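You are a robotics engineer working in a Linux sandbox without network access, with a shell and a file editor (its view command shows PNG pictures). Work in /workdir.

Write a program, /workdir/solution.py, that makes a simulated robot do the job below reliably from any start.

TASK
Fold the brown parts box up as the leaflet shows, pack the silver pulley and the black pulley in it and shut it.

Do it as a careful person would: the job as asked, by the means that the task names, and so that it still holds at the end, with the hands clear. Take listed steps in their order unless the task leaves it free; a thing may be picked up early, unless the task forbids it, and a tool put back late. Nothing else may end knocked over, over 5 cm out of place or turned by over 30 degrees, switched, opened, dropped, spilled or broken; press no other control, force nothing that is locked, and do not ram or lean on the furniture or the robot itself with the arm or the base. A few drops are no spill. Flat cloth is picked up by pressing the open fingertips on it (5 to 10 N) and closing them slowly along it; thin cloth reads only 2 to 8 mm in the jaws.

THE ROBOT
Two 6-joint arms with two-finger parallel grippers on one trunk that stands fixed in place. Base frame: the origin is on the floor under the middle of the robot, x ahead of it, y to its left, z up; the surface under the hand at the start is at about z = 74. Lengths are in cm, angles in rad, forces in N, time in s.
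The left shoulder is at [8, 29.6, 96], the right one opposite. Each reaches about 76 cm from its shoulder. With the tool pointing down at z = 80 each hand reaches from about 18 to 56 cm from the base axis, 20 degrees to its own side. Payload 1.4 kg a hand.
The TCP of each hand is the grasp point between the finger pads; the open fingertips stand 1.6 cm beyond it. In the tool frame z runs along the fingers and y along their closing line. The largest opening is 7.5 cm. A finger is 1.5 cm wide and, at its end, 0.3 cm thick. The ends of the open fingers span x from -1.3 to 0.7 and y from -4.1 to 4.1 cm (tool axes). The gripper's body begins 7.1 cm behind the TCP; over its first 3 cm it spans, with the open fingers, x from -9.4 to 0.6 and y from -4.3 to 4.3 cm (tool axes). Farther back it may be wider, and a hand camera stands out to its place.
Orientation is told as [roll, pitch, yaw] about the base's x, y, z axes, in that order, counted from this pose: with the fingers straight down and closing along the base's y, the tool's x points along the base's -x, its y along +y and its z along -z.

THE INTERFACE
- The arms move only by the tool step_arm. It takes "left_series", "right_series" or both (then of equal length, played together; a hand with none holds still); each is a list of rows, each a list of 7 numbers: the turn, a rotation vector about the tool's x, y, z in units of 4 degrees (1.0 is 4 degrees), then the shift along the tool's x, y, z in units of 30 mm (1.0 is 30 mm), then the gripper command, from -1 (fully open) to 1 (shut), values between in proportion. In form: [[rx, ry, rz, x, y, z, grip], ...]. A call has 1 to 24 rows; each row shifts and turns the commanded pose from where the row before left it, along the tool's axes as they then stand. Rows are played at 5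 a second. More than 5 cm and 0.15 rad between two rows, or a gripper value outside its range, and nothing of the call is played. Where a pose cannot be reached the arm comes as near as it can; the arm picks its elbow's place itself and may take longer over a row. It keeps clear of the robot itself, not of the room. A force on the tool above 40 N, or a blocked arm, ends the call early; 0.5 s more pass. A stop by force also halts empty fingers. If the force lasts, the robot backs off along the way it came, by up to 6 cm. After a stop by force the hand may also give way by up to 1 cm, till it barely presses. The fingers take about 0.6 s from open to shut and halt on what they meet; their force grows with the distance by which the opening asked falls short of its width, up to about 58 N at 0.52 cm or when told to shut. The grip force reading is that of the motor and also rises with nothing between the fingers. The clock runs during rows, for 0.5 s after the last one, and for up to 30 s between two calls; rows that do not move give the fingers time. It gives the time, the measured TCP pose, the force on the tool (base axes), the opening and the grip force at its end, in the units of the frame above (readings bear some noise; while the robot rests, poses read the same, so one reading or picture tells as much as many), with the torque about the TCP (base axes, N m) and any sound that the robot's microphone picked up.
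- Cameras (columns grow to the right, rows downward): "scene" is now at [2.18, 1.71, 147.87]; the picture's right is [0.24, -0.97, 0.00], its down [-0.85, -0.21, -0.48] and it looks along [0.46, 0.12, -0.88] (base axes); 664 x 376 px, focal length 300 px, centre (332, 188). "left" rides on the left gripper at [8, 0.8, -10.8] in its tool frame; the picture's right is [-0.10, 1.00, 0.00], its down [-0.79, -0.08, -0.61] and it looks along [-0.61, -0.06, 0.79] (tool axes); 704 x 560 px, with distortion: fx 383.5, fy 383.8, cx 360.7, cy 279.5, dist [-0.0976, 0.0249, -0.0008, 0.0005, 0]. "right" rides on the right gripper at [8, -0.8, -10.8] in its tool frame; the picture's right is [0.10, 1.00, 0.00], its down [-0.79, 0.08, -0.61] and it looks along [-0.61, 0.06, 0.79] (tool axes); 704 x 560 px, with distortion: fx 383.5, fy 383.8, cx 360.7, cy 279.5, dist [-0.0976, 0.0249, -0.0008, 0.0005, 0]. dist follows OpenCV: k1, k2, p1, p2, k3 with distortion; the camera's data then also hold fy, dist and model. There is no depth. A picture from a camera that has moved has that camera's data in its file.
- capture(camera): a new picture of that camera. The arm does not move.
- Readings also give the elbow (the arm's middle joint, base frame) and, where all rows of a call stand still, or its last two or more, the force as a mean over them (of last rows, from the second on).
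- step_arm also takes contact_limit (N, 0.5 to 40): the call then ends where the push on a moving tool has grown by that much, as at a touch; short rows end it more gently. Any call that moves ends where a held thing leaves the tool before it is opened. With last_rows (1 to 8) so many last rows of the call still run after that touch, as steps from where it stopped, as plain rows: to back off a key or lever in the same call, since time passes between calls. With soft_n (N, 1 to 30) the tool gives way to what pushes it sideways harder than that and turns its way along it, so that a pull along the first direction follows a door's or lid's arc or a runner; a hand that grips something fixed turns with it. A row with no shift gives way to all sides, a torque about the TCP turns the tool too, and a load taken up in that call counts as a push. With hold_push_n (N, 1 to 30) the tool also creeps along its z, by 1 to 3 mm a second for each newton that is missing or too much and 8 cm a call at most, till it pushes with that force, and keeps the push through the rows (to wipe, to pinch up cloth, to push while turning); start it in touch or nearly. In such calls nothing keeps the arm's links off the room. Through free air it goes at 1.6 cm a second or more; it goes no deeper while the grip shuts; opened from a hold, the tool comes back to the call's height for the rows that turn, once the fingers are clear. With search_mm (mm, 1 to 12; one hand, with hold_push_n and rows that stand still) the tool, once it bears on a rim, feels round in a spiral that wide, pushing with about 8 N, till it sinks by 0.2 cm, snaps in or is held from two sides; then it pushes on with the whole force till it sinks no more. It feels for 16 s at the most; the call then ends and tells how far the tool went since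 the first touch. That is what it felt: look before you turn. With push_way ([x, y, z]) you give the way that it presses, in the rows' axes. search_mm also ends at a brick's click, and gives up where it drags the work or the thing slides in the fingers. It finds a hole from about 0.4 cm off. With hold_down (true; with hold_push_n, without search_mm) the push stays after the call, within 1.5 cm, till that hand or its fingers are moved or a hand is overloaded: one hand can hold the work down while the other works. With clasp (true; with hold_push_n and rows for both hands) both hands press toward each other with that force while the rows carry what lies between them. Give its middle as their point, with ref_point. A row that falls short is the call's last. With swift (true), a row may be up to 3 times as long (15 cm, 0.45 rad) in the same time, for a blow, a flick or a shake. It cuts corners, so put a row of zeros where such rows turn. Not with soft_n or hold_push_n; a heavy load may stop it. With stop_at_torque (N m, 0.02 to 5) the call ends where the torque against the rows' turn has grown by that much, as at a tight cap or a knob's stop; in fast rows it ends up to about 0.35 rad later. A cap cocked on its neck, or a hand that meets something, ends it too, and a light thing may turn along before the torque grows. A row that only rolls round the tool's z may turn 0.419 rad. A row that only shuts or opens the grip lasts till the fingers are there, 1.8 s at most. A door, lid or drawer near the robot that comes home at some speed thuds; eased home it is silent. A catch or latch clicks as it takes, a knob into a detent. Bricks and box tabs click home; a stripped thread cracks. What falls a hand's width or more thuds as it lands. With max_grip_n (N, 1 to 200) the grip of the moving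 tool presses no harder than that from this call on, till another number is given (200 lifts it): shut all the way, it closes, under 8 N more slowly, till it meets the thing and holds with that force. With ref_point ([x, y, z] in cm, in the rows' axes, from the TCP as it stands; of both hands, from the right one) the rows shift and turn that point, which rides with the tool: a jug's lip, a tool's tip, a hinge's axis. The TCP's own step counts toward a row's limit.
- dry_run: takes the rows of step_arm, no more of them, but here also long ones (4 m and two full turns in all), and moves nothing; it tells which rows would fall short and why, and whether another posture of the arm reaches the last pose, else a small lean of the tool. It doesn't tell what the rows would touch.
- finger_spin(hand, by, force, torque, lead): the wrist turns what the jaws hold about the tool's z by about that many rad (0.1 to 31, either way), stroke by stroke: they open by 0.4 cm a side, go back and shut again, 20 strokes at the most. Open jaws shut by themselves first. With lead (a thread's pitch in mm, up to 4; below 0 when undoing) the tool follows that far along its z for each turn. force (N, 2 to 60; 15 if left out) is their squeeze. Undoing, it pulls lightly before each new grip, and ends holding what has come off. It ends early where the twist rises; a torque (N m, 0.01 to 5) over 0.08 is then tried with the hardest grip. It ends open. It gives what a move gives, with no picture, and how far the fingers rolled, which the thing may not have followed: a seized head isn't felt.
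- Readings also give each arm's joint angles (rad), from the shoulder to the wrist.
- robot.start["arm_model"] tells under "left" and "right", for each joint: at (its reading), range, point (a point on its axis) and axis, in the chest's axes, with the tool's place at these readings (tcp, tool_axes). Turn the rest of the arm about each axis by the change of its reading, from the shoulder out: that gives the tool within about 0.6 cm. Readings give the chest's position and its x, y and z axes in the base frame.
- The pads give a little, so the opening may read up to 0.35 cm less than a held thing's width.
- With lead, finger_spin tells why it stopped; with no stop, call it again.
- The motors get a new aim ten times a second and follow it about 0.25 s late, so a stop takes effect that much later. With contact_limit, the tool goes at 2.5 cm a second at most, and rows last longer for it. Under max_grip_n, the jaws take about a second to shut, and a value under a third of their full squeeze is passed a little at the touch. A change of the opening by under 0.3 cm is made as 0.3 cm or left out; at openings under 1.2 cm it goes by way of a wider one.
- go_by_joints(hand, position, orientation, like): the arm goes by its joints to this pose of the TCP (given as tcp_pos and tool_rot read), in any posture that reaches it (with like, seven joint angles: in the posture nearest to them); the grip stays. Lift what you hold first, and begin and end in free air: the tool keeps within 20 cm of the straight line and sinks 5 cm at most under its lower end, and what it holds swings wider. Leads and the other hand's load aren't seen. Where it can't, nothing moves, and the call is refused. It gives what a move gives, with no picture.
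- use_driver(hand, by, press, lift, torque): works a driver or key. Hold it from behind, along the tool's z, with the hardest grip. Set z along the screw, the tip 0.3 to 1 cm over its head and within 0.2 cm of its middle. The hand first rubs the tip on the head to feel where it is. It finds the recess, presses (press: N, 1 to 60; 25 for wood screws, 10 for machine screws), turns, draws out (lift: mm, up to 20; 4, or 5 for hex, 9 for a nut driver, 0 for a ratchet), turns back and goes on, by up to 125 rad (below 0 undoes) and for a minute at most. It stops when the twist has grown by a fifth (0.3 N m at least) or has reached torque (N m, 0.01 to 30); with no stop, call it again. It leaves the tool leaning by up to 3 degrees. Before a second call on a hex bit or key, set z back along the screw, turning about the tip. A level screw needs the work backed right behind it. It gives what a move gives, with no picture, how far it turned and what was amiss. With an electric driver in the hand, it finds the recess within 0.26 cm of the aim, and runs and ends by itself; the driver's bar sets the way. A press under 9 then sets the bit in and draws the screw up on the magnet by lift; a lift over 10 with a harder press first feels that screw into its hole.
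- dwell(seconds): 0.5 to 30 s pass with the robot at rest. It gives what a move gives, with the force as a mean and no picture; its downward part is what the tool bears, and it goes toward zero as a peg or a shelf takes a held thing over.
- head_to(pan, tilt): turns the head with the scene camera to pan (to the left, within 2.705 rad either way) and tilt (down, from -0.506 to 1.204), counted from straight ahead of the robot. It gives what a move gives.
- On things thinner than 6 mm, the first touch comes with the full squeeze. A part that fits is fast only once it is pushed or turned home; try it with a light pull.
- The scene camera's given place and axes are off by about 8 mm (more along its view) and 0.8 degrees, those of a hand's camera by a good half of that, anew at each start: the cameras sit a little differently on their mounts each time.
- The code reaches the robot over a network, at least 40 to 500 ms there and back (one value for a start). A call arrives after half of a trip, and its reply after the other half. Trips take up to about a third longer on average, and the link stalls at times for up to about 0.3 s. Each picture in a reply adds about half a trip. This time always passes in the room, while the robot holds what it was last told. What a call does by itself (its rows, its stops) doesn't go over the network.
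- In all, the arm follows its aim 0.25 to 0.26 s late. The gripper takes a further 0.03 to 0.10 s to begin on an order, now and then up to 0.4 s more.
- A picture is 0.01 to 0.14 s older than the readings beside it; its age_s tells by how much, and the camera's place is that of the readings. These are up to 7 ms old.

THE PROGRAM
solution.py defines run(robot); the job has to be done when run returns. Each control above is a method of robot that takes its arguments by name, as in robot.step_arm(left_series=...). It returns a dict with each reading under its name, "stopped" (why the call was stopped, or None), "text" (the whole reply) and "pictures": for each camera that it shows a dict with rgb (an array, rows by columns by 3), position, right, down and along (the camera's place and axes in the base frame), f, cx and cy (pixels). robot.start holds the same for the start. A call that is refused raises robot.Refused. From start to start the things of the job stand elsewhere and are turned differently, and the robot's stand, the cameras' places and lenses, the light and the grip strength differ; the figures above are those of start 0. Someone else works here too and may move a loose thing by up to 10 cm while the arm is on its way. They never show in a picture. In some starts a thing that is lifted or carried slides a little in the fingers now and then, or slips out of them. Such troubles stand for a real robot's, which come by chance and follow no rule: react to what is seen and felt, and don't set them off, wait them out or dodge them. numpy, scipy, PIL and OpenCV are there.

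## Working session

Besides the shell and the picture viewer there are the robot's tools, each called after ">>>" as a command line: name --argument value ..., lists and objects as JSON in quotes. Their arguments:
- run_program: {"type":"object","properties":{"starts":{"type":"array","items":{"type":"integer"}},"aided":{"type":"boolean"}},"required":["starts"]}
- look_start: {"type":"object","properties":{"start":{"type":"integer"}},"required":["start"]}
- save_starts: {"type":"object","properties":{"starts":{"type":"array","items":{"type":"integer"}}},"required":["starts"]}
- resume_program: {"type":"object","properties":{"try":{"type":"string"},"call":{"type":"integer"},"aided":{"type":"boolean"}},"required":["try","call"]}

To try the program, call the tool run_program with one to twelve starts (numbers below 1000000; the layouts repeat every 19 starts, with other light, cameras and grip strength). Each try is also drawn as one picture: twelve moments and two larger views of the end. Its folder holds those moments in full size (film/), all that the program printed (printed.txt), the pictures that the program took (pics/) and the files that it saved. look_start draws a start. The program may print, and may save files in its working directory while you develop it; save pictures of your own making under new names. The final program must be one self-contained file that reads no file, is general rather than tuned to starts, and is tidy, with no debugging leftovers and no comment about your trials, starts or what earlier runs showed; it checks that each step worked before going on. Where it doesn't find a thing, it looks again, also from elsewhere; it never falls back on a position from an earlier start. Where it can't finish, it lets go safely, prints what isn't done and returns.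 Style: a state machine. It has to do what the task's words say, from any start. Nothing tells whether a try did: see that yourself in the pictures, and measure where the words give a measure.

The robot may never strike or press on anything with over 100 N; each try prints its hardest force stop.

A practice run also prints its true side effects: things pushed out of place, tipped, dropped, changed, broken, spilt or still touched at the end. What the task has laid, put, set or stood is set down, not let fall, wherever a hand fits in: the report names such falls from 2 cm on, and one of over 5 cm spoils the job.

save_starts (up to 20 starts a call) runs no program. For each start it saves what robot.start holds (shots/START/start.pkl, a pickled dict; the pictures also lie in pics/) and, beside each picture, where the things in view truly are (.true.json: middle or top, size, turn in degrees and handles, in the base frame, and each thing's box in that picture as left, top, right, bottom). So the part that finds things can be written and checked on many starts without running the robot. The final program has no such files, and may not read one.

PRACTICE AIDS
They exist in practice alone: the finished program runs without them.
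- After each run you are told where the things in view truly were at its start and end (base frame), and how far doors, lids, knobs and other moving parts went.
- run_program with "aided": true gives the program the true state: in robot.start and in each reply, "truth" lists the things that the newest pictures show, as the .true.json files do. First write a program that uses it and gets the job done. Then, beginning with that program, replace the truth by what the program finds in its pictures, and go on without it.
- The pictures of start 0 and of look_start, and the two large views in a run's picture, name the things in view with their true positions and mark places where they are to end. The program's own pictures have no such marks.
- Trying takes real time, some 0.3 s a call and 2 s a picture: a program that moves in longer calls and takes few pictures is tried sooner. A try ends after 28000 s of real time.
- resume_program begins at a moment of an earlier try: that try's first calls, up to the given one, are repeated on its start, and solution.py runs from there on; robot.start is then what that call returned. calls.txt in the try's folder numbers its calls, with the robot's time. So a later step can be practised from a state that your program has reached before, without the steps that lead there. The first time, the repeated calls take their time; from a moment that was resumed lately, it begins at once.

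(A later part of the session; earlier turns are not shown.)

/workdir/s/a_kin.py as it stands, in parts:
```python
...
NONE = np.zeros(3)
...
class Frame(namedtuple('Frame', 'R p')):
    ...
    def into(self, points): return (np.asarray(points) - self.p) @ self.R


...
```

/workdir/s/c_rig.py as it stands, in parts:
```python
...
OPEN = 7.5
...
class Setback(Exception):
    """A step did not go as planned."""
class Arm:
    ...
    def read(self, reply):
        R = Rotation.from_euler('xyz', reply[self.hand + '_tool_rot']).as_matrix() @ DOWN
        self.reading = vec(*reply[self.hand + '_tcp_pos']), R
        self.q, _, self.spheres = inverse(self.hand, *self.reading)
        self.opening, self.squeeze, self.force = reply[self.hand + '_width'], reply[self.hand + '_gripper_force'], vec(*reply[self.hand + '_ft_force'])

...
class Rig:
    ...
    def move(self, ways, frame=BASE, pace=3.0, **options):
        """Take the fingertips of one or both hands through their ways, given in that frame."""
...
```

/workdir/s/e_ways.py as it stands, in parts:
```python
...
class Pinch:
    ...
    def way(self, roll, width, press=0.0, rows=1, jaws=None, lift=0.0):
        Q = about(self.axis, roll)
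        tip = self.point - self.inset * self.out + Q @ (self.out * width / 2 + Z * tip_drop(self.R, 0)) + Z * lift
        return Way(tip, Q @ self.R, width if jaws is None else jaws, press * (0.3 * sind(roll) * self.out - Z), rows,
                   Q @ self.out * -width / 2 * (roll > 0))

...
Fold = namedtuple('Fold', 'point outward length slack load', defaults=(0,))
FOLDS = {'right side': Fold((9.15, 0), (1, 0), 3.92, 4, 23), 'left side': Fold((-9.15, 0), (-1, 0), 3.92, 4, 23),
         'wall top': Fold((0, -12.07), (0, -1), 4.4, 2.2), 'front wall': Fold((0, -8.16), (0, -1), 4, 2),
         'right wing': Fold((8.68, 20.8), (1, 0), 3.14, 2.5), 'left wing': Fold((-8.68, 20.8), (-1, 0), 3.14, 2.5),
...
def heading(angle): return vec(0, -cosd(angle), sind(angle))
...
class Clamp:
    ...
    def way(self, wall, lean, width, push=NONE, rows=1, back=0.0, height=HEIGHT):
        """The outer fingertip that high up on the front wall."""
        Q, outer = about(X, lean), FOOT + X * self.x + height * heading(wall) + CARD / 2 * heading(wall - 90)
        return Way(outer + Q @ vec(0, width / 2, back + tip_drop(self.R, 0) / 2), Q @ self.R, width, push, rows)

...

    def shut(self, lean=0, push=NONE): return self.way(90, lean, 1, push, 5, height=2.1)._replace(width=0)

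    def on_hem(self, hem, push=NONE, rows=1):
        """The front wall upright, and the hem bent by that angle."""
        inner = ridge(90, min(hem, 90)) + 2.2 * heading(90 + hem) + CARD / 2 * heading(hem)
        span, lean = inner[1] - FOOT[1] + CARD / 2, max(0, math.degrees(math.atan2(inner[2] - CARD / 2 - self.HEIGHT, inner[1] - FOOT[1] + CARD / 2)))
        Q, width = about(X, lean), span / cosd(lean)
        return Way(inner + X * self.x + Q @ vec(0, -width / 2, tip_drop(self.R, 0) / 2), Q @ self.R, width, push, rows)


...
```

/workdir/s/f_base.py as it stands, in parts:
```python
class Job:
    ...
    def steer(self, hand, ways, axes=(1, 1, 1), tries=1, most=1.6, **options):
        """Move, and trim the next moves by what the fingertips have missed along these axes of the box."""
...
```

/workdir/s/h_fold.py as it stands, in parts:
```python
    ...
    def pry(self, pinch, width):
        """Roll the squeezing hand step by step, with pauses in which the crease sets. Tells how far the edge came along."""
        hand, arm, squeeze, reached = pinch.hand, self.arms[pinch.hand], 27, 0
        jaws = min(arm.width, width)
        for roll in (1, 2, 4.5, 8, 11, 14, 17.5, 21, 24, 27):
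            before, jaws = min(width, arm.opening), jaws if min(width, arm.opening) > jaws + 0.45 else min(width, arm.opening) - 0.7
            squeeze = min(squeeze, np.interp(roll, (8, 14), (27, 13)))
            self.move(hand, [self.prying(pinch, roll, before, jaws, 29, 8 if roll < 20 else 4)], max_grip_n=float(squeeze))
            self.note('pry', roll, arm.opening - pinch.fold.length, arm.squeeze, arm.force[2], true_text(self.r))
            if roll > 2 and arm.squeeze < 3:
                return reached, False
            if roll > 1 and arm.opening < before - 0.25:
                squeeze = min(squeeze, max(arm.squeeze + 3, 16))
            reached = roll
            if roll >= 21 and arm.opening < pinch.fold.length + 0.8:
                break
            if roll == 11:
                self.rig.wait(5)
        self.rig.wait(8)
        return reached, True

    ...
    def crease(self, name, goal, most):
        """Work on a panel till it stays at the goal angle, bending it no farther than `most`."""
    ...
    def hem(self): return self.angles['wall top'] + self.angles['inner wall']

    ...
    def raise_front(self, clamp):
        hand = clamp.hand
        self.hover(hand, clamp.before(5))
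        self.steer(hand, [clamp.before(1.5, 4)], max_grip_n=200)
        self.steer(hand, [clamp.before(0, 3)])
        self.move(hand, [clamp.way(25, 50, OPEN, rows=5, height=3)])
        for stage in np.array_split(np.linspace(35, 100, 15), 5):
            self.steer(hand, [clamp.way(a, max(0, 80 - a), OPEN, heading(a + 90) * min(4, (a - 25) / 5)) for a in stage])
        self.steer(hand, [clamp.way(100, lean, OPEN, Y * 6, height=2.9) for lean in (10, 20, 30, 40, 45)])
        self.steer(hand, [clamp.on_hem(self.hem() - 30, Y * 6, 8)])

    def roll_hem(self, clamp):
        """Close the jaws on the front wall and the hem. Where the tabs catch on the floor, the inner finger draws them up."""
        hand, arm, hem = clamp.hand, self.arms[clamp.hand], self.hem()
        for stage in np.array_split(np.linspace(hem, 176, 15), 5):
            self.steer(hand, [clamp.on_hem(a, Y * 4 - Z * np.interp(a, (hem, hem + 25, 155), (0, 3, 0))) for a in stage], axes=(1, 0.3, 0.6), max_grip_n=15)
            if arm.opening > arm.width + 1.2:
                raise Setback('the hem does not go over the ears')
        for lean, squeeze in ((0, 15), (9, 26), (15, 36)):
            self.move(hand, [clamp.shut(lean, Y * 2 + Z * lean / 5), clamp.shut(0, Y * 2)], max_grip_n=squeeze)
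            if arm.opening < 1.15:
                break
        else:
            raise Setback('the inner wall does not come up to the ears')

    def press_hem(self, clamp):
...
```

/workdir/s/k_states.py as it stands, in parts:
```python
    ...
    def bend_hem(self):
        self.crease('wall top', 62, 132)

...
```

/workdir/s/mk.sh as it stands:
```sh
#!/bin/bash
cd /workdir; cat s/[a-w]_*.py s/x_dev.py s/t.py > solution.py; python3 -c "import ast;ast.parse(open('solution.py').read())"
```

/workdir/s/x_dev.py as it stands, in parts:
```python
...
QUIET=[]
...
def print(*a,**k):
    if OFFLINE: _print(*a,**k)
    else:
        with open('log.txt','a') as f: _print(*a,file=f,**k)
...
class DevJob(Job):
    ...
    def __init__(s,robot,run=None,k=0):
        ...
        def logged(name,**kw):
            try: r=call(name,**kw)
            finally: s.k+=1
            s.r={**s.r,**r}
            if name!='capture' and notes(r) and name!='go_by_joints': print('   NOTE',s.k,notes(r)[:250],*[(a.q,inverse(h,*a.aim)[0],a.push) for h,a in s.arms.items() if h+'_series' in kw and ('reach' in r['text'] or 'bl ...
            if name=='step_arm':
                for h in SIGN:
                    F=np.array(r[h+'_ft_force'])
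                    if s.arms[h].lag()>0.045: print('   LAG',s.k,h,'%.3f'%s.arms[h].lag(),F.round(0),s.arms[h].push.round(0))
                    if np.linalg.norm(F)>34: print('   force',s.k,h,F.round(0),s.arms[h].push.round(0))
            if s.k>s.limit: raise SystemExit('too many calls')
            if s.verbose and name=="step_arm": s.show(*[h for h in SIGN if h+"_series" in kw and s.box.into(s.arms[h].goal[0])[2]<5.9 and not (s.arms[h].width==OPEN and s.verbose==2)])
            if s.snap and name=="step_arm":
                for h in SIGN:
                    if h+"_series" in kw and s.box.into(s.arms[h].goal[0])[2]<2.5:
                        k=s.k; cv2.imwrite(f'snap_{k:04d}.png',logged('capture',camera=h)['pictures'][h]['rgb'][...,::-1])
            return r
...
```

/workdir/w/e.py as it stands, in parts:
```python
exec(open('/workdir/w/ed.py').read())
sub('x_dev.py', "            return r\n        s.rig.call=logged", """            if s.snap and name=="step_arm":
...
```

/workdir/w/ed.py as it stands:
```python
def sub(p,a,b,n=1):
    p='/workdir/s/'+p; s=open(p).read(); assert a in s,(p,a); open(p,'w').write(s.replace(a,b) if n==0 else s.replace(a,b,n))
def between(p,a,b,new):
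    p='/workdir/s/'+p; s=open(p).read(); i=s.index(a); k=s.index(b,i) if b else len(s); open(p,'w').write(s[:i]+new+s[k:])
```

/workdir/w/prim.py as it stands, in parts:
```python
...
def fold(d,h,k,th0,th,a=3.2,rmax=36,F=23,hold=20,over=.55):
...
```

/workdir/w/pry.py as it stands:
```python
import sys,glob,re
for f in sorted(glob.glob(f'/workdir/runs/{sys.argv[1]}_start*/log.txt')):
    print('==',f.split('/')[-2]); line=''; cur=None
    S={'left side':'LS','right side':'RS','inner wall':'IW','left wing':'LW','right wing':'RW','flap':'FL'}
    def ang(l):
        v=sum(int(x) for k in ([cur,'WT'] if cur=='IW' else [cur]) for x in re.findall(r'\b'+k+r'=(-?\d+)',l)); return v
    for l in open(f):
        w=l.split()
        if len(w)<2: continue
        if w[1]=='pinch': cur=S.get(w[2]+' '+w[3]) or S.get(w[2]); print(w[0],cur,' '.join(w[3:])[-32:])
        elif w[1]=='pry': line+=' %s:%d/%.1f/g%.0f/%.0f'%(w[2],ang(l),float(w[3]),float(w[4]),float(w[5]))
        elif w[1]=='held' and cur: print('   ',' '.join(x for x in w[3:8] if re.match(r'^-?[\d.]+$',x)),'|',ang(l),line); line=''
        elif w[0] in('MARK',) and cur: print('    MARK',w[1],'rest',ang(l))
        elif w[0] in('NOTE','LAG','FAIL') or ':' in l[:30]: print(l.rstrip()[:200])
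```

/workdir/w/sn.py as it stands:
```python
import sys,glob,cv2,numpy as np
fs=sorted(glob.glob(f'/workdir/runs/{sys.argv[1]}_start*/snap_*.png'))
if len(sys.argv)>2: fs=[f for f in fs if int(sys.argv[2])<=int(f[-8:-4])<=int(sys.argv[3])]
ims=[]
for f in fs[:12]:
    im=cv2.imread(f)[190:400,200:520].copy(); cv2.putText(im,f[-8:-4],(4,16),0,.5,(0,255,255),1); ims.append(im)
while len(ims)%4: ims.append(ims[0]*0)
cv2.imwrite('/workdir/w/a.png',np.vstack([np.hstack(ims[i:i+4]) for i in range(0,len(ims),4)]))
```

```bash
cd /workdir; N=$(ls runs | tail -1); python3 w/pry.py ${N%%_*} | grep -E "^ +[01]\.[0-9] " | cut -c1-300; grep -vE " (pry|worth|catch) " runs/$N/log.txt | cut -c1-200 | sed 's/LS=8. //;s/RS=8. //;s/[LR][FB]E=[89][0-9] //g' | head -90
```

```text
515 pinch wall top right [ -1.1  -12.07   0.3 ] -3.0 
539 held wall top 0.9 -5.2 27 WT=19 IW=15 B(39.6,0.9,74.2,13.0,0)
  see 543 right [ 1.43  0.6  -0.48] 322/0.42 494/0.64 WT=9
MARK 543 wall top t=1477 WT=6 B(39.6,1.0,74.2,13.0,0)
543 pinch wall top right [ -1.1  -12.07   0.3 ] -3.0 
550 holding 17.26 2.31 0.66 
552 held wall top 4.32 4.9 WT=39 IW=11 B(39.7,1.0,74.2,13.0,0)
  see 555 right [ 1.37  0.77 -0.27] 312/0.49 496/0.63 WT=18
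MARK 555 wall top t=1528 WT=18 B(39.6,1.1,74.2,12.0,0)
555 pinch wall top right [ -1.1  -12.07   0.3 ] -3.0 
563 holding 26.2 2.67 1.29 
565 held wall top 4.32 4.8 WT=57 IW=11 B(39.6,1.1,74.2,13.0,0)
  see 568 right [ 1.51  0.71 -0.28] 414/0.34 556/0.58 WT=31
MARK 568 wall top t=1579 WT=30 B(39.6,1.2,74.2,12.0,0)
568 pinch wall top right [ -1.1  -12.07   0.3 ] -3.0 
576 holding 40.64 2.88 2.23 
578 held wall top 4.0 0.0 WT=86 IW=10 B(39.7,0.9,74.2,12.0,0)
  see 581 right [ 1.46  0.69 -0.23] 436/0.35 554/0.58 WT=50
MARK 581 wall top t=1627 WT=49 B(39.7,0.9,74.2,12.0,0)
581 pinch wall top right [ -1.1  -12.07   0.3 ] -3.0 
592 held wall top 3.04 0.0 FW=6 WT=118 IW=7 B(39.7,0.8,74.2,12.0,0)
  see 596 right [ 1.43  0.7  -0.24] 438/0.40 546/0.56 WT=70
MARK 596 wall top t=1676 WT=70 B(39.6,1.0,74.2,12.0,0)
MARK 596 > close the front t=1676 WT=70 B(39.6,1.0,74.2,12.0,0)
596 pinch front wall right [ 0.   -8.16  0.3 ] -12.0 
615 held front wall 0.9 -6.0 21 FW=21 WT=88 B(39.3,1.7,74.1,12.0,0)
  see 619 right [ 1.53  0.8  -0.21] 368/0.31 537/0.55 FW=10
MARK 619 front wall t=1727 FW=9 WT=70 B(39.2,2.0,74.2,12.0,0)
619 pinch front wall left [-2.   -8.16  0.3 ] -12.0 
   LAG 622 left 0.071 [-5.  7. -1.] [0. 0. 0.]
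630 holding 19.01 2.13 0.66 
632 held front wall 4.0 2.3 FW=49 WT=79 B(39.0,2.7,74.1,12.0,0)
  see 635 left [1.51 0.82 0.01] 314/0.39 334/0.52 FW=24
MARK 635 front wall t=1775 FW=24 WT=70 B(39.0,2.7,74.2,12.0,0)
635 clamp right 0 [-0.87  0.   -0.5 ] [ 0.  15.   0.3] [-1.  0.  0.] 
   NOTE 651 stopped in row 8 (right hand): the held thing left the tool; the commanded pose is now the measured one
   LAG 651 left 0.081 [ 0. -0.  0.] [  0.   0. -22.]
MARK 653 upright t=1814 FW=28 WT=110 IW=7 BW=3 B(39.1,2.7,74.6,12.0,3)
close the front: the hem does not go over the ears
MARK 656 setback t=1819 LS=78 LFE=164 RFE=165 FW=80 WT=116 IW=8 BW=5 B(39.1,2.7,74.8,12.0,5)
  see 664 right [ 1.34  0.83 -0.14] 454/0.31 519/0.51 FW=45 WT=71 IW=3
664 clamp right 0 [-0.87  0.   -0.5 ] [ 0.  15.   0.3] [-1.  0.  0.] 
   NOTE 681 stopped in row 8 (right hand): the held thing left the tool; the commanded pose is now the measured one
   LAG 681 left 0.078 [ 1. -0.  0.] [  0.   0. -22.]
MARK 683 upright t=1886 FW=32 WT=111 IW=7 BW=3 B(39.3,2.7,74.5,11.0,3)
close the front: the hem does not go over the ears
MARK 686 setback t=1891 LS=78 LFE=165 RFE=166 FW=82 WT=114 IW=7 BW=5 B(39.3,2.7,74.8,11.0,5)
not done: close the front, fold the flap and wings, raise the back wall, pack the pulleys, shut the lidTraceback (most recent call last):
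  File "/workdir/w/pry.py", line 11, in <module>
    elif w[1]=='pry': line+=' %s:%d/%.1f/g%.0f/%.0f'%(w[2],ang(l),float(w[3]),float(w[4]),float(w[5]))
                                                           ~~~^^^
  File "/workdir/w/pry.py", line 6, in ang
    v=sum(int(x) for k in ([cur,'WT'] if cur=='IW' else [cur]) for x in re.findall(r'\b'+k+r'=(-?\d+)',l)); return v
  File "/workdir/w/pry.py", line 6, in <genexpr>
    v=sum(int(x) for k in ([cur,'WT'] if cur=='IW' else [cur]) for x in re.findall(r'\b'+k+r'=(-?\d+)',l)); return v
                                                                                   ~~~~~^~
TypeError: can only concatenate str (not "NoneType") to str
```

```bash
cd /workdir; ls runs/204_start23/film runs/204_start23/pics | tail -40 | tr '\n' ' '; sed -n 636,660p runs/204_start23/calls.txt | cut -c1-150; grep -E "^(6[1-3][0-9]) (pry|catch)" runs/204_start23/log.txt | sed 's/LS=8. //;s/RS=8. //;s/[LR][FB]E=[89][0-9] //g' | cut -c1-90;  grep -E "^(60[0-9]) (pry|catch)" runs/204_start23/log.txt | sed 's/LS=8. //;s/RS=8. //;s/[LR][FB]E=[89][0-9] //g' | cut -c1-90; grep -n "CALLS\|def " w/sn.py | head
```

```text
642_scene.json 642_scene.png 644_right.json 644_right.png 645_scene.json 645_scene.png 656_right.json 656_right.png 657_scene.json 657_scene.png 659_right.json 659_right.png 660_scene.json 660_scene.png 679_right.json 679_right.png 680_scene.json 680_scene.png 684_left.json 684_left.png 685_scene.json 685_scene.png 695_left.json 695_left.png 696_scene.json 696_scene.png 701_right.json 701_right.png 702_scene.json 702_scene.png 722_scene.json 722_scene.png 724_right.json 724_right.png 725_scene.json 725_scene.png 731_right.json 731_right.png 732_scene.json 732_scene.png 636 1781.7 s step_arm
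637 1782.8 s step_arm
638 1786.3 s step_arm
639 1791.2 s step_arm
640 1791.5 s capture
641 1792.1 s capture
642 1794.8 s step_arm
643 1796.3 s step_arm
644 1798.1 s step_arm
645 1799.7 s step_arm
646 1801.2 s step_arm
647 1802.7 s step_arm
648 1804.2 s step_arm
649 1805.7 s step_arm
650 1808.5 s step_arm
651 1811.5 s step_arm
652 1812.7 s go_by_joints
653 1813.8 s go_by_joints
654 1815.9 s step_arm
655 1817.3 s step_arm
656 1818.8 s step_arm
657 1821.9 s step_arm
658 1825.6 s step_arm
659 1829.5 s step_arm
660 1834.6 s step_arm
610 pry 11 0.8 17.6 27.6 FW=9 WT=92 B(39.4,1.6,74.1,12.0,0) 
612 pry 14 0.72 11.8 27.3 FW=13 WT=90 B(39.4,1.7,74.1,12.0,0) 
613 pry 17.5 0.68 10.4 28.8 FW=17 WT=89 B(39.4,1.7,74.1,12.0,0) 
614 pry 21 0.64 8.9 28.0 FW=21 WT=88 B(39.4,1.7,74.1,12.0,0) 
605 catch -6.0 5.72 5.36 8.1 
606 pry 1 0.92 12.7 28.5 WT=90 B(39.4,1.6,74.1,12.0,0) 
607 pry 2 0.84 26.1 27.8 WT=91 B(39.4,1.6,74.1,12.0,0) 
608 pry 4.5 0.84 25.8 26.8 WT=92 B(39.4,1.6,74.1,12.0,0) 
609 pry 8 0.8 25.5 27.4 FW=6 WT=92 B(39.4,1.6,74.1,12.0,0) 
```

```bash
cd /workdir; cat > /tmp/e1.py <<'EOF'
exec(open('/workdir/w/ed.py').read())
sub('h_fold.py',"17.5, 21, 24, 27):","17.5, 21, 24, 27) + (30, 33) * (pinch.fold.length > 4.2):")
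sub('e_ways.py',"Fold((0, -12.07), (0, -1), 4.4, 2.2)","Fold((0, -12.07), (0, -1), 4.4, 2.2, 20)")
sub('k_states.py',"self.crease('wall top', 62, 132)","self.crease('wall top', 78, 150)")
sub('h_fold.py',"clamp.on_hem(self.hem() - 30,","clamp.on_hem(max(62, self.hem() - 30),")
EOF
python3 /tmp/e1.py; sed -i "s/'RS': *'RS'//" w/pry.py; head -9 w/pry.py; cat > s/t.py <<'EOF'


PATIENCE=0
class T(DevJob):
    def lock(s):
        s.verbose=2; QUIET[:]=['LBE','RBE']
        try: super().lock()
        finally: s.verbose=False
def run(robot):
    j=T(robot,'203_start23',515); j.limit=1300
    try: j.run('bend the hem')
    except SystemExit as e: print(e)
EOF
sh s/mk.sh
```

```text
import sys,glob,re
for f in sorted(glob.glob(f'/workdir/runs/{sys.argv[1]}_start*/log.txt')):
    print('==',f.split('/')[-2]); line=''; cur=None
    S={'left side':'LS','right side':'RS','inner wall':'IW','left wing':'LW','right wing':'RW','flap':'FL'}
    def ang(l):
        v=sum(int(x) for k in ([cur,'WT'] if cur=='IW' else [cur]) for x in re.findall(r'\b'+k+r'=(-?\d+)',l)); return v
    for l in open(f):
        w=l.split()
        if len(w)<2: continue
```

>>> resume_program --try "203_start23" --call 515 --aided true

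```text
start 23: the program ran to its end; ended at 1919 s after 171 calls; force stops 0; side effects: none; picture: runs/205_start23/film.png
truly, at the start (base frame, cm): brown parts box middle [45.0, 7.9, 74.1], turned 27.0 degrees; silver pulley middle [52.7, -17.1, 75.3], turned -102.0 degrees; brown parts box inside top [44.9, 8.0, 74.3], turned 27.0 degrees; black pulley middle [32.8, -14.7, 75.3], turned 156.0 degrees; brown parts box left back ear middle [30.6, 11.7, 74.1], turned to 0.0 degrees (shut 90.0, open 0.0); brown parts box left lid wing middle [26.8, 21.0, 74.1], turned to 0.0 degrees (shut 90.0, open 0.0); brown parts box left side middle [35.1, 2.8, 74.1], turned to 0.0 degrees (shut 90.0, open 0.0); brown parts box back wall middle [40.4, 16.9, 74.1], turned to -0.0 degrees (shut 90.0, open 0.0); brown parts box lid middle [36.0, 25.4, 74.1], turned to 0.0 degrees (shut 90.0, open 0.0); brown parts box left front ear middle [39.8, -6.3, 74.1], turned to 0.0 degrees (shut 90.0, open 0.0); brown parts box right back ear middle [50.3, 21.9, 74.1], turned to 0.0 degrees (shut 90.0, open 0.0); brown parts box lid flap middle [31.8, 33.6, 74.1], turned to 0.0 degrees (shut 90.0, open 0.0); brown parts box front wall middle [49.7, -1.1, 74.1], turned to -0.0 degrees (shut 90.0, open 0.0); brown parts box right lid wing middle [44.9, 30.3, 74.1], turned to 0.0 degrees (shut 90.0, open 0.0); brown parts box right side middle [54.9, 13.0, 74.1], turned to 0.0 degrees (shut 90.0, open 0.0); brown parts box wall top middle [50.7, -3.2, 74.1], turned to 0.0 degrees (shut 90.0, open 0.0)
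truly, at the end (base frame, cm): brown parts box middle [39.8, 0.9, 74.2], turned 12.0 degrees; silver pulley middle [28.6, -27.1, 75.3], turned -102.0 degrees; brown parts box inside top [39.7, 1.1, 74.3], turned 12.0 degrees; black pulley middle [40.2, -26.7, 75.3], turned 152.0 degrees; brown parts box lid flap middle [33.6, 29.1, 74.2], turned to 0.0 degrees (shut 90.0, open 0.0); brown parts box lid middle [35.6, 20.2, 74.1], turned to 0.0 degrees (shut 90.0, open 0.0); brown parts box left lid wing middle [25.6, 18.2, 74.2], turned to 0.1 degrees (shut 90.0, open 0.0); brown parts box right lid wing middle [45.4, 22.6, 74.2], turned to 0.1 degrees (shut 90.0, open 0.0); brown parts box back wall middle [37.6, 10.8, 74.2], turned to -0.0 degrees (shut 90.0, open 0.0); brown parts box left front ear middle [34.7, -8.3, 76.3], turned to 87.7 degrees (shut 90.0, open 0.0); brown parts box wall top middle [42.0, -9.2, 77.5], turned to 83.2 degrees (shut 90.0, open 0.0); brown parts box left back ear middle [31.1, 7.2, 76.2], turned to 84.2 degrees (shut 90.0, open 0.0); brown parts box right back ear middle [44.9, 10.1, 76.1], turned to 87.3 degrees (shut 90.0, open 0.0); brown parts box inner wall middle [41.5, -7.2, 78.2], turned to 30.4 degrees (shut 90.0, open 0.0); brown parts box front wall middle [41.8, -8.3, 75.7], turned to 51.6 degrees (shut 90.0, open 0.0)
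truly, parts that move: brown parts box left back ear turns from 90 (shut) to 0 (open) degrees: 0 at the start, 0 to 84.7 on the way, 84.2 at the end; brown parts box left lid wing turns from 90 (shut) to 0 (open) degrees: 0 at the start, 0 to 0.1 on the way, 0.1 at the end; brown parts box left side turns from 90 (shut) to 0 (open) degrees: 0 at the start, 0 to 91.2 on the way, 86 at the end; brown parts box back wall turns from 90 (shut) to 0 (open) degrees: -0 at the start, -0.1 to 4.3 on the way, -0 at the end; brown parts box lid turns from 90 (shut) to 0 (open) degrees: 0 at the start, 0 to 0.1 on the way, 0 at the end; brown parts box left front ear turns from 90 (shut) to 0 (open) degrees: 0 at the start, 0 to 91.1 on the way, 87.7 at the end; brown parts box right back ear turns from 90 (shut) to 0 (open) degrees: 0 at the start, 0 to 87.8 on the way, 87.3 at the end; brown parts box lid flap turns from 90 (shut) to 0 (open) degrees: 0 at the start, 0 to 0 on the way, 0 at the end
```

```bash
cd /workdir; N=$(ls runs | tail -1); grep -vE " (pry|worth|catch|holding|pinch) " runs/$N/log.txt | sed 's/LS=8. //;s/RS=8. //;s/[LR][FB]E=[89][0-9] //g' | cut -c1-200 | head -70
```

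```text
540 held wall top 0.9 -6.0 33 WT=27 IW=14 B(39.7,0.6,74.2,12.0,0)
  see 544 right [ 1.39  0.74 -0.33] 327/0.41 494/0.63 WT=10
MARK 544 wall top t=1477 WT=11 B(39.7,0.7,74.2,12.0,0)
553 held wall top 4.32 3.3 WT=44 IW=10 B(39.7,0.9,74.2,13.0,0)
  see 556 right [ 1.45  0.72 -0.36] 299/0.54 496/0.64 WT=21
MARK 556 wall top t=1527 WT=21 B(39.6,1.0,74.2,13.0,0)
567 held wall top 4.2 5.2 WT=61 IW=10 B(39.6,1.2,74.2,13.0,0)
  see 570 right [ 1.46  0.59 -0.22] 416/0.34 562/0.57 WT=34
MARK 570 wall top t=1581 WT=33 B(39.6,1.2,74.2,12.0,0)
580 held wall top 3.48 0.0 WT=102 IW=9 B(39.7,0.8,74.2,12.0,0)
  see 583 right [ 1.44  0.78 -0.33] 424/0.34 557/0.59 WT=60
MARK 583 wall top t=1632 WT=60 B(39.8,0.3,74.2,13.0,0)
594 held wall top 3.2 0.1 FW=6 WT=124 IW=8 B(39.9,0.3,74.1,12.0,0)
  see 598 right [ 1.43  0.75 -0.32] 409/0.40 523/0.57 WT=74
MARK 598 wall top t=1678 WT=74 B(39.8,0.6,74.2,12.0,0)
611 held wall top 3.84 0.0 WT=144 IW=5 B(39.8,0.5,74.1,12.0,0)
  see 615 right [ 1.39  0.67 -0.05] 352/0.47 522/0.53 WT=87
MARK 615 wall top t=1730 WT=86 B(39.8,0.5,74.2,12.0,0)
MARK 615 > close the front t=1730 WT=86 B(39.8,0.5,74.2,12.0,0)
638 held front wall 0.9 -4.4 27 FW=30 WT=102 B(39.7,0.8,74.1,12.0,0)
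  see 642 right [ 1.53  0.74 -0.17] 310/0.39 478/0.53 FW=15
MARK 642 front wall t=1790 FW=13 WT=86 B(39.7,0.8,74.2,12.0,0)
652 held front wall 4.24 5.2 FW=66 WT=88 B(39.7,0.7,74.1,12.0,0)
  see 655 right [ 1.54  0.72 -0.12] 335/0.50 515/0.59 FW=37
MARK 655 front wall t=1842 FW=36 WT=86 B(39.7,0.8,74.2,12.0,0)
655 clamp right 0 [-0.87  0.   -0.5 ] [ 0.  15.   0.3] [-1.  0.  0.] 
  see 662 right [ 0.98  0.75 -0.17] 173/0.73 560/0.65
  672 r to [-0.   -7.14  4.21] err [0.02 0.23 0.3 ] [-0.2 -3.4  0.4] w4.0/3.9 g1.5 F [ 1. -6. -0.] FW=77 WT=92 IW=2 BW=4 B(39.7,0.8,74.7,12.0,4)
MARK 672 upright t=1883 FW=77 WT=92 IW=2 BW=4 B(39.7,0.8,74.7,12.0,4)
   NOTE 673 stopped in row 5 (right hand): the held thing left the tool; the commanded pose is now the measured one
   LAG 673 left 0.087 [ 1. -0. -0.] [  0.   0. -22.]
  673 r to [-0.   -6.87  3.41] err [ 0.33 -0.02  0.37] [ 1.9 -3.  -0.5] w3.3/3.2 g0.2 F [-1. -0.  1.] LS=91 FW=85 WT=97 IW=4 B(39.8,0.9,12.0,0)
  676 r to [-0.   -6.93  3.07] err [0.26 0.27 0.31] [ 2.  -3.1 -0.3] w2.9/2.9 g3.4 F [-6. -7.  9.] LS=91 FW=86 WT=94 IW=25 B(39.8,0.9,12.0,0)
  677 r to [-0.   -7.11  2.71] err [0.27 0.34 0.47] [ 2.2 -3.1 -0.3] w2.5/2.4 g5.4 F [-3. -6.  6.] LS=91 FW=88 WT=99 IW=34 B(39.8,0.9,12.0,0)
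  678 r to [-0.   -7.4   2.27] err [0.31 0.53 0.89] [ 1.7 -3.1 -0. ] w2.2/1.8 g9.7 F [-4. -4.  9.] LS=91 FW=89 WT=99 IW=39 B(39.8,0.9,12.0,0)
  679 r to [ 0.   -7.75  2.05] err [0.34 0.79 1.05] [ 1.9 -3.1  0.5] w1.9/1.1 g9.9 F [-4. -3.  9.] LS=91 FW=89 WT=99 IW=46 B(39.8,0.9,12.0,0)
  680 r to [-0.   -7.81  2.43] err [0.38 0.66 0.65] [ 1.9 -3.   0.4] w1.9/0.0 g9.7 F [-2. -1.  8.] LS=91 FW=90 WT=99 IW=46 B(39.8,0.9,12.0,0)
  681 r to [-0.   -7.81  2.43] err [0.34 0.52 0.74] [ 2.8 -2.9  0.1] w1.4/0.0 g24.2 F [-5. -5.  9.] LS=91 FW=89 WT=99 IW=56 B(39.8,0.9,12.0,0)
  682 r to [-0.   -7.81  2.43] err [0.34 0.41 0.87] [ 3.2 -3.1 -0.1] w1.4/0.0 g33.1 F [-5. -7. 11.] LS=91 FW=88 WT=98 IW=58 B(39.8,0.9,12.0,0)
close the front: the inner wall does not come up to the ears
MARK 682 setback t=1903 LS=91 FW=88 WT=98 IW=58 B(39.8,0.9,74.1,12.0,0)
not done: close the front, fold the flap and wings, raise the back wall, pack the pulleys, shut the lid
```

```bash
cd /workdir; cat > /tmp/e1.py <<'EOF'
exec(open('/workdir/w/ed.py').read())
sub('k_states.py',"self.crease('wall top', 78, 150)","self.crease('wall top', 66, 135)")
sub('e_ways.py',"Fold((0, -12.07), (0, -1), 4.4, 2.2, 20)","Fold((0, -12.07), (0, -1), 4.4, 2.2)")
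sub('e_ways.py',"+ 2.2 * heading(90 + hem)","+ np.interp(hem, (100, 145), (2.3, 3.3)) * heading(90 + hem)")
sub('e_ways.py',"def shut(self, lean=0, push=NONE): return self.way(90, lean, 1, push, 5, height=2.1)._replace(width=0)","def shut(self, lean=0, push=NONE, height=2.1, width=1): return self.way(90, lean, width, push, 5, height=height)._replace(width=0)")
between('h_fold.py',"        for stage in np.array_split(np.linspace(hem, 176","        else:\n            raise Setback('the inner wall does not come",'''        for stage in np.array_split(np.linspace(min(hem, 120), 146, 15), 5):
            self.steer(hand, [clamp.on_hem(a, Y * 5 - Z * 3) for a in stage], axes=(1, 0.3, 0.6), max_grip_n=15)
            if arm.opening > arm.width + 1.2:
                raise Setback('the hem does not go over the ears')
        for lean, squeeze in ((0, 20), (9, 30), (14, 42), (18, 52)):
            self.move(hand, [clamp.shut(lean, Y * 2, 1.3, arm.opening), clamp.shut(0, Y * 2 - Z * 3, 1.3, arm.opening - 0.3)], max_grip_n=squeeze)
            if arm.opening < 1.15:
                break
''')
sub('x_dev.py',"s.box.into(s.arms[h].goal[0])[2]<5.9 and not (s.arms[h].width==OPEN and s.verbose==2)","s.box.into(s.arms[h].goal[0])[2]<5.9 and not (h=='left' and s.verbose==2)")
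EOF
python3 /tmp/e1.py; sed -i "s/'inner wall':'IW',/'wall top':'WT','front wall':'FW',/" w/pry.py; sed -i 's/PATIENCE=0/PATIENCE=1/' s/t.py; sh s/mk.sh
```

```text
(no output)
```

>>> resume_program --try "203_start23" --call 515 --aided true

```text
start 23: the program ran to its end; ended at 1963 s after 199 calls; force stops 0; side effects: none; picture: runs/206_start23/film.png
truly, at the start (base frame, cm): brown parts box middle [45.0, 7.9, 74.1], turned 27.0 degrees; silver pulley middle [52.7, -17.1, 75.3], turned -102.0 degrees; brown parts box inside top [44.9, 8.0, 74.3], turned 27.0 degrees; black pulley middle [32.8, -14.7, 75.3], turned 156.0 degrees; brown parts box left back ear middle [30.6, 11.7, 74.1], turned to 0.0 degrees (shut 90.0, open 0.0); brown parts box left lid wing middle [26.8, 21.0, 74.1], turned to 0.0 degrees (shut 90.0, open 0.0); brown parts box left side middle [35.1, 2.8, 74.1], turned to 0.0 degrees (shut 90.0, open 0.0); brown parts box back wall middle [40.4, 16.9, 74.1], turned to -0.0 degrees (shut 90.0, open 0.0); brown parts box lid middle [36.0, 25.4, 74.1], turned to 0.0 degrees (shut 90.0, open 0.0); brown parts box left front ear middle [39.8, -6.3, 74.1], turned to 0.0 degrees (shut 90.0, open 0.0); brown parts box right back ear middle [50.3, 21.9, 74.1], turned to 0.0 degrees (shut 90.0, open 0.0); brown parts box lid flap middle [31.8, 33.6, 74.1], turned to 0.0 degrees (shut 90.0, open 0.0); brown parts box front wall middle [49.7, -1.1, 74.1], turned to -0.0 degrees (shut 90.0, open 0.0); brown parts box right lid wing middle [44.9, 30.3, 74.1], turned to 0.0 degrees (shut 90.0, open 0.0); brown parts box right side middle [54.9, 13.0, 74.1], turned to 0.0 degrees (shut 90.0, open 0.0); brown parts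 box wall top middle [50.7, -3.2, 74.1], turned to 0.0 degrees (shut 90.0, open 0.0)
truly, at the end (base frame, cm): brown parts box middle [39.2, 1.3, 74.2], turned 11.0 degrees; silver pulley middle [28.6, -27.1, 75.3], turned -102.0 degrees; brown parts box inside top [39.1, 1.4, 74.3], turned 11.0 degrees; black pulley middle [40.2, -26.7, 75.3], turned 152.0 degrees; brown parts box lid flap middle [33.5, 29.6, 74.2], turned to 0.0 degrees (shut 90.0, open 0.0); brown parts box lid middle [35.3, 20.6, 74.1], turned to 0.0 degrees (shut 90.0, open 0.0); brown parts box left lid wing middle [25.3, 18.9, 74.2], turned to 0.1 degrees (shut 90.0, open 0.0); brown parts box right lid wing middle [45.2, 22.8, 74.2], turned to 0.1 degrees (shut 90.0, open 0.0); brown parts box back wall middle [37.2, 11.2, 74.2], turned to -0.0 degrees (shut 90.0, open 0.0); brown parts box inner wall middle [41.0, -8.0, 79.3], turned to 0.3 degrees (shut 90.0, open 0.0); brown parts box left back ear middle [30.4, 7.7, 76.5], turned to 84.2 degrees (shut 90.0, open 0.0); brown parts box wall top middle [41.2, -9.1, 77.4], turned to 72.5 degrees (shut 90.0, open 0.0); brown parts box left front ear middle [33.6, -7.5, 76.5], turned to 97.4 degrees (shut 90.0, open 0.0); brown parts box right back ear middle [44.7, 10.4, 76.4], turned to 87.4 degrees (shut 90.0, open 0.0); brown parts box front wall middle [41.0, -8.0, 75.6], turned to 47.9 degrees (shut 90.0, open 0.0)
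truly, parts that move: brown parts box left back ear turns from 90 (shut) to 0 (open) degrees: 0 at the start, 0 to 84.7 on the way, 84.2 at the end; brown parts box left lid wing turns from 90 (shut) to 0 (open) degrees: 0 at the start, 0 to 0.1 on the way, 0.1 at the end; brown parts box left side turns from 90 (shut) to 0 (open) degrees: 0 at the start, 0 to 91.1 on the way, 78.9 at the end; brown parts box back wall turns from 90 (shut) to 0 (open) degrees: -0 at the start, -0.1 to 5.2 on the way, -0 at the end; brown parts box lid turns from 90 (shut) to 0 (open) degrees: 0 at the start, 0 to 0.1 on the way, 0 at the end; brown parts box left front ear turns from 90 (shut) to 0 (open) degrees: 0 at the start, 0 to 166.1 on the way, 97.4 at the end; brown parts box right back ear turns from 90 (shut) to 0 (open) degrees: 0 at the start, 0 to 87.8 on the way, 87.4 at the end; brown parts box lid flap turns from 90 (shut) to 0 (open) degrees: 0 at the start, 0 to 0 on the way, 0 at the end
```

```bash
cd /workdir; N=$(ls runs | tail -1); grep -vE " (pry|worth|catch|holding|pinch|see) " runs/$N/log.txt | sed 's/LS=8. //;s/RS=8. //;s/[LR][FB]E=[89][0-9] //g' | cut -c1-170 | awk '/clamp/{p=1} p||/MARK/' | head -90
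```

```text
MARK 545 wall top t=1480 WT=12 B(39.7,0.9,74.2,12.0,0)
MARK 557 wall top t=1528 WT=22 B(39.6,1.1,74.2,12.0,0)
MARK 570 wall top t=1575 WT=34 B(39.6,1.1,74.2,12.0,0)
MARK 583 wall top t=1623 WT=59 B(39.9,0.2,74.2,12.0,0)
MARK 598 wall top t=1669 WT=72 B(39.8,0.4,74.2,12.0,0)
MARK 598 > close the front t=1669 WT=72 B(39.8,0.4,74.2,12.0,0)
MARK 621 front wall t=1720 FW=8 WT=72 B(39.5,1.2,74.2,12.0,0)
MARK 646 front wall t=1776 FW=17 WT=72 B(39.4,1.2,74.2,12.0,0)
MARK 658 front wall t=1826 FW=39 WT=72 B(39.4,1.1,74.2,12.0,0)
658 clamp right 0 [-0.87  0.   -0.5 ] [ 0.  15.   0.3] [-1.  0.  0.] 
  666 r to [ -0.   -12.74   5.16] err [ 0.03 -0.02  0.45] [-0.3 -0.6  0.2] w7.4/7.5 g0.0 F [ 0. -1.  1.] FW=39 WT=72 B(39.4,1.1,12.0,0)
  667 r to [  0.   -11.59   4.19] err [0.09 0.   0.07] [-0.3 -0.6  0.3] w7.4/7.5 g0.1 F [-1. -0.  0.] FW=39 WT=72 B(39.4,1.1,12.0,0)
  668 r to [-0.   -8.67  4.27] err [-0.06  0.07 -0.08] [-0.3 -0.6  0.3] w7.4/7.5 g0.1 F [ 1. -0.  1.] FW=39 WT=72 B(39.4,1.1,12.0,0)
  669 r to [ 0.   -7.11  4.12] err [0.13 0.97 0.67] [ 2.9 -1.6  1.1] w7.5/7.5 g0.9 F [-2. -3. -0.] FW=47 WT=72 BW=3 B(39.4,1.1,74.5,12.0,3)
  670 r to [ 0.   -6.19  3.75] err [ 0.2   0.32 -0.08] [ 2.9 -1.4  1. ] w7.5/7.5 g0.7 F [-1. -2. -1.] FW=53 WT=72 BW=2 B(39.4,1.1,74.4,12.0,2)
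  671 r to [ 0.   -5.38  3.17] err [ 0.26 -0.02  0.11] [ 2.6 -1.9  0.7] w7.5/7.5 g0.9 F [-1. -3.  1.] FW=64 WT=72 BW=3 B(39.4,1.1,74.5,12.0,3)
  672 r to [ 0.   -4.73  2.81] err [ 0.3  -0.31 -0.02] [ 1.6 -2.3  0.4] w7.5/7.5 g1.7 F [ 1. -3.  0.] FW=73 WT=72 BW=2 B(39.4,1.1,74.4,12.0,2)
  673 r to [-0.   -4.12  2.81] err [ 0.27 -0.28 -0.  ] [ 1.1 -2.8  0.2] w7.5/7.5 g1.6 F [ 1. -5.  0.] FW=83 WT=72 BW=2 B(39.4,1.1,74.4,12.0,2)
  674 r to [ 0.   -5.28  5.81] err [-0.02 -0.38 -0.06] [-1.  -3.6  0.2] w7.5/7.5 g1.4 F [ 1. -4.  1.] FW=71 WT=72 BW=4 B(39.4,1.1,74.7,12.0,4)
  675 r to [-0.   -7.09  4.23] err [ 0.04 -0.34 -0.2 ] [-1.4 -3.2 -0.3] w4.1/4.0 g8.4 F [ 1. -5.  2.] LS=90 FW=42 WT=110 IW=7 BW=3 B(39.4,1.2,74.6,12.0,3)
MARK 675 upright t=1867 LS=90 FW=42 WT=110 IW=7 BW=3 B(39.4,1.2,74.6,12.0,3)
  676 r to [ 0.   -6.86  3.74] err [ 0.08 -0.07  0.05] [ 1.6 -2.7 -0.6] w4.1/3.6 g17.3 F [ 2. -6.  2.] LS=91 LFE=156 RFE=155 FW=54 WT=109 IW=7 BW=3 B(39.4,1.2,74.6,12.0,3
  677 r to [-0.   -6.82  3.41] err [-0.05  0.23 -0.42] [ 0.7 -2.5 -0.4] w4.1/3.3 g15.3 F [ 3. -3. -0.] LS=79 LFE=157 RFE=159 FW=65 WT=111 IW=7 B(39.3,1.2,74.3,12.0,1)
  678 r to [-0.   -6.7   3.05] err [-0.04  0.58  0.06] [ 1.7 -2.6 -0.2] w4.1/3.3 g14.5 F [-2. -6.  2.] LS=79 LFE=162 RFE=164 FW=76 WT=111 IW=7 BW=2 B(39.3,1.2,74.5,12.0,2
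  679 r to [-0.   -6.72  2.42] err [-0.03  0.78 -0.01] [ 2.3 -2.4  0.1] w4.1/3.2 g14.7 F [ 2. -5.  2.] LS=79 LFE=166 RFE=167 FW=85 WT=111 IW=7 B(39.3,1.2,12.0,1)
  680 r to [-0.   -6.92  1.58] err [-0.01  0.97  0.63] [ 2.2 -2.4  0. ] w4.1/2.8 g14.4 F [ 0. -3.  6.] LS=79 LFE=166 RFE=167 FW=86 WT=111 IW=7 B(39.3,1.2,12.0,0)
close the front: the hem does not go over the ears
MARK 680 setback t=1875 LS=79 LFE=166 RFE=167 FW=86 WT=111 IW=7 B(39.3,1.2,74.1,12.0,0)
688 clamp right 0 [-0.87  0.   -0.5 ] [ 0.  15.   0.3] [-1.  0.  0.] 
  696 r to [  0.   -12.74   5.16] err [ 0.16 -0.16  0.51] [-0.  -1.   0.2] w7.5/7.5 g0.1 F [-1. -0.  2.] FW=47 WT=73 B(39.3,1.2,12.0,0)
  697 r to [ -0.   -11.59   4.19] err [0.08 0.05 0.02] [-0.  -0.9  0.3] w7.5/7.5 g0.0 F [-0. -1.  1.] FW=47 WT=73 B(39.3,1.2,12.0,0)
  698 r to [ 0.   -8.67  4.27] err [-0.07 -0.06 -0.07] [ 0.  -0.6  0.3] w7.5/7.5 g0.1 F [ 0. -1.  1.] LS=79 FW=47 WT=73 B(39.3,1.2,12.0,0)
  699 r to [-0.   -7.11  4.12] err [0.1  0.92 0.7 ] [ 2.6 -1.8  0.9] w7.5/7.5 g0.1 F [-1. -1. -1.] LS=79 FW=50 WT=73 BW=2 B(39.3,1.2,74.5,12.0,2)
  700 r to [ 0.   -6.19  3.75] err [0.2 0.7 0.3] [ 3.4 -2.1  1.3] w7.5/7.5 g0.0 F [-1. -1. -1.] LS=79 FW=60 WT=73 BW=2 B(39.3,1.2,74.5,12.0,2)
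  701 r to [-0.   -5.38  3.17] err [ 0.26  0.25 -0.  ] [ 3.4 -1.7  0.9] w7.5/7.5 g0.1 F [-2. -3.  1.] LS=79 FW=69 WT=73 BW=2 B(39.3,1.2,74.4,12.0,2)
  702 r to [ 0.   -4.73  2.81] err [ 0.27 -0.04 -0.06] [ 2.6 -2.1  0.9] w7.5/7.5 g0.2 F [-1. -4.  1.] LS=79 FW=79 WT=73 BW=2 B(39.3,1.2,74.4,12.0,2)
  703 r to [-0.   -4.12  2.81] err [ 0.27 -0.32 -0.09] [ 2.2 -2.2  0.5] w7.5/7.5 g0.1 F [-2. -6. -0.] LS=79 FW=83 WT=71 BW=2 B(39.3,1.2,74.4,12.0,2)
  704 r to [-0.   -5.28  5.81] err [ 0.01 -0.41  0.26] [-0.5 -3.4  0.6] w7.5/7.5 g0.1 F [-1. -4.  2.] LS=79 FW=71 WT=70 BW=5 B(39.3,1.2,74.9,12.0,5)
  705 r to [-0.   -7.09  4.23] err [ 0.07 -0.44 -0.34] [-1.1 -3.2 -0.1] w4.1/4.0 g12.4 F [ 2. -3.  0.] LFE=101 RFE=100 FW=42 WT=110 IW=7 BW=3 B(39.3,1.3,74.6,12.0,3)
MARK 705 upright t=1940 LFE=101 RFE=100 FW=42 WT=110 IW=7 BW=3 B(39.3,1.3,74.6,12.0,3)
  706 r to [-0.   -6.86  3.73] err [ 0.09 -0.05  0.07] [ 1.2 -2.9 -0.2] w4.1/3.6 g14.2 F [ 0. -7.  1.] LS=90 LFE=155 RFE=155 FW=55 WT=108 IW=7 BW=3 B(39.2,1.3,74.6,12.0,3
  707 r to [-0.   -6.82  3.4 ] err [0.12 0.23 0.09] [ 1.3 -2.8 -0.3] w4.2/3.3 g15.9 F [ 2. -4.  0.] LFE=157 RFE=159 FW=64 WT=108 IW=7 BW=3 B(39.2,1.3,74.6,11.0,3)
  708 r to [ 0.   -6.7   3.04] err [ 0.04  0.53 -0.01] [ 2.1 -2.9  0. ] w4.2/3.3 g16.1 F [ 1. -5.  1.] LS=79 LFE=162 RFE=164 FW=76 WT=108 IW=7 BW=2 B(39.2,1.3,74.5,11.0,2
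  709 r to [ 0.   -6.72  2.41] err [ 0.02  0.79 -0.02] [ 2.7 -2.8  0.3] w4.2/3.2 g15.9 F [ 1. -5.  0.] LS=79 LFE=166 RFE=167 FW=85 WT=108 IW=7 B(39.2,1.3,11.0,1)
  710 r to [-0.   -6.92  1.58] err [0.06 0.92 0.57] [ 2.7 -3.   0.4] w4.2/2.8 g16.2 F [ 1. -3.  7.] LS=79 LFE=166 RFE=167 FW=85 WT=109 IW=7 B(39.1,1.3,11.0,0)
close the front: the hem does not go over the ears
MARK 710 setback t=1947 LS=79 LFE=166 RFE=167 FW=85 WT=109 IW=7 B(39.1,1.3,74.1,11.0,0)
not done: close the front, fold the flap and wings, raise the back wall, pack the pulleys, shut the lid
```

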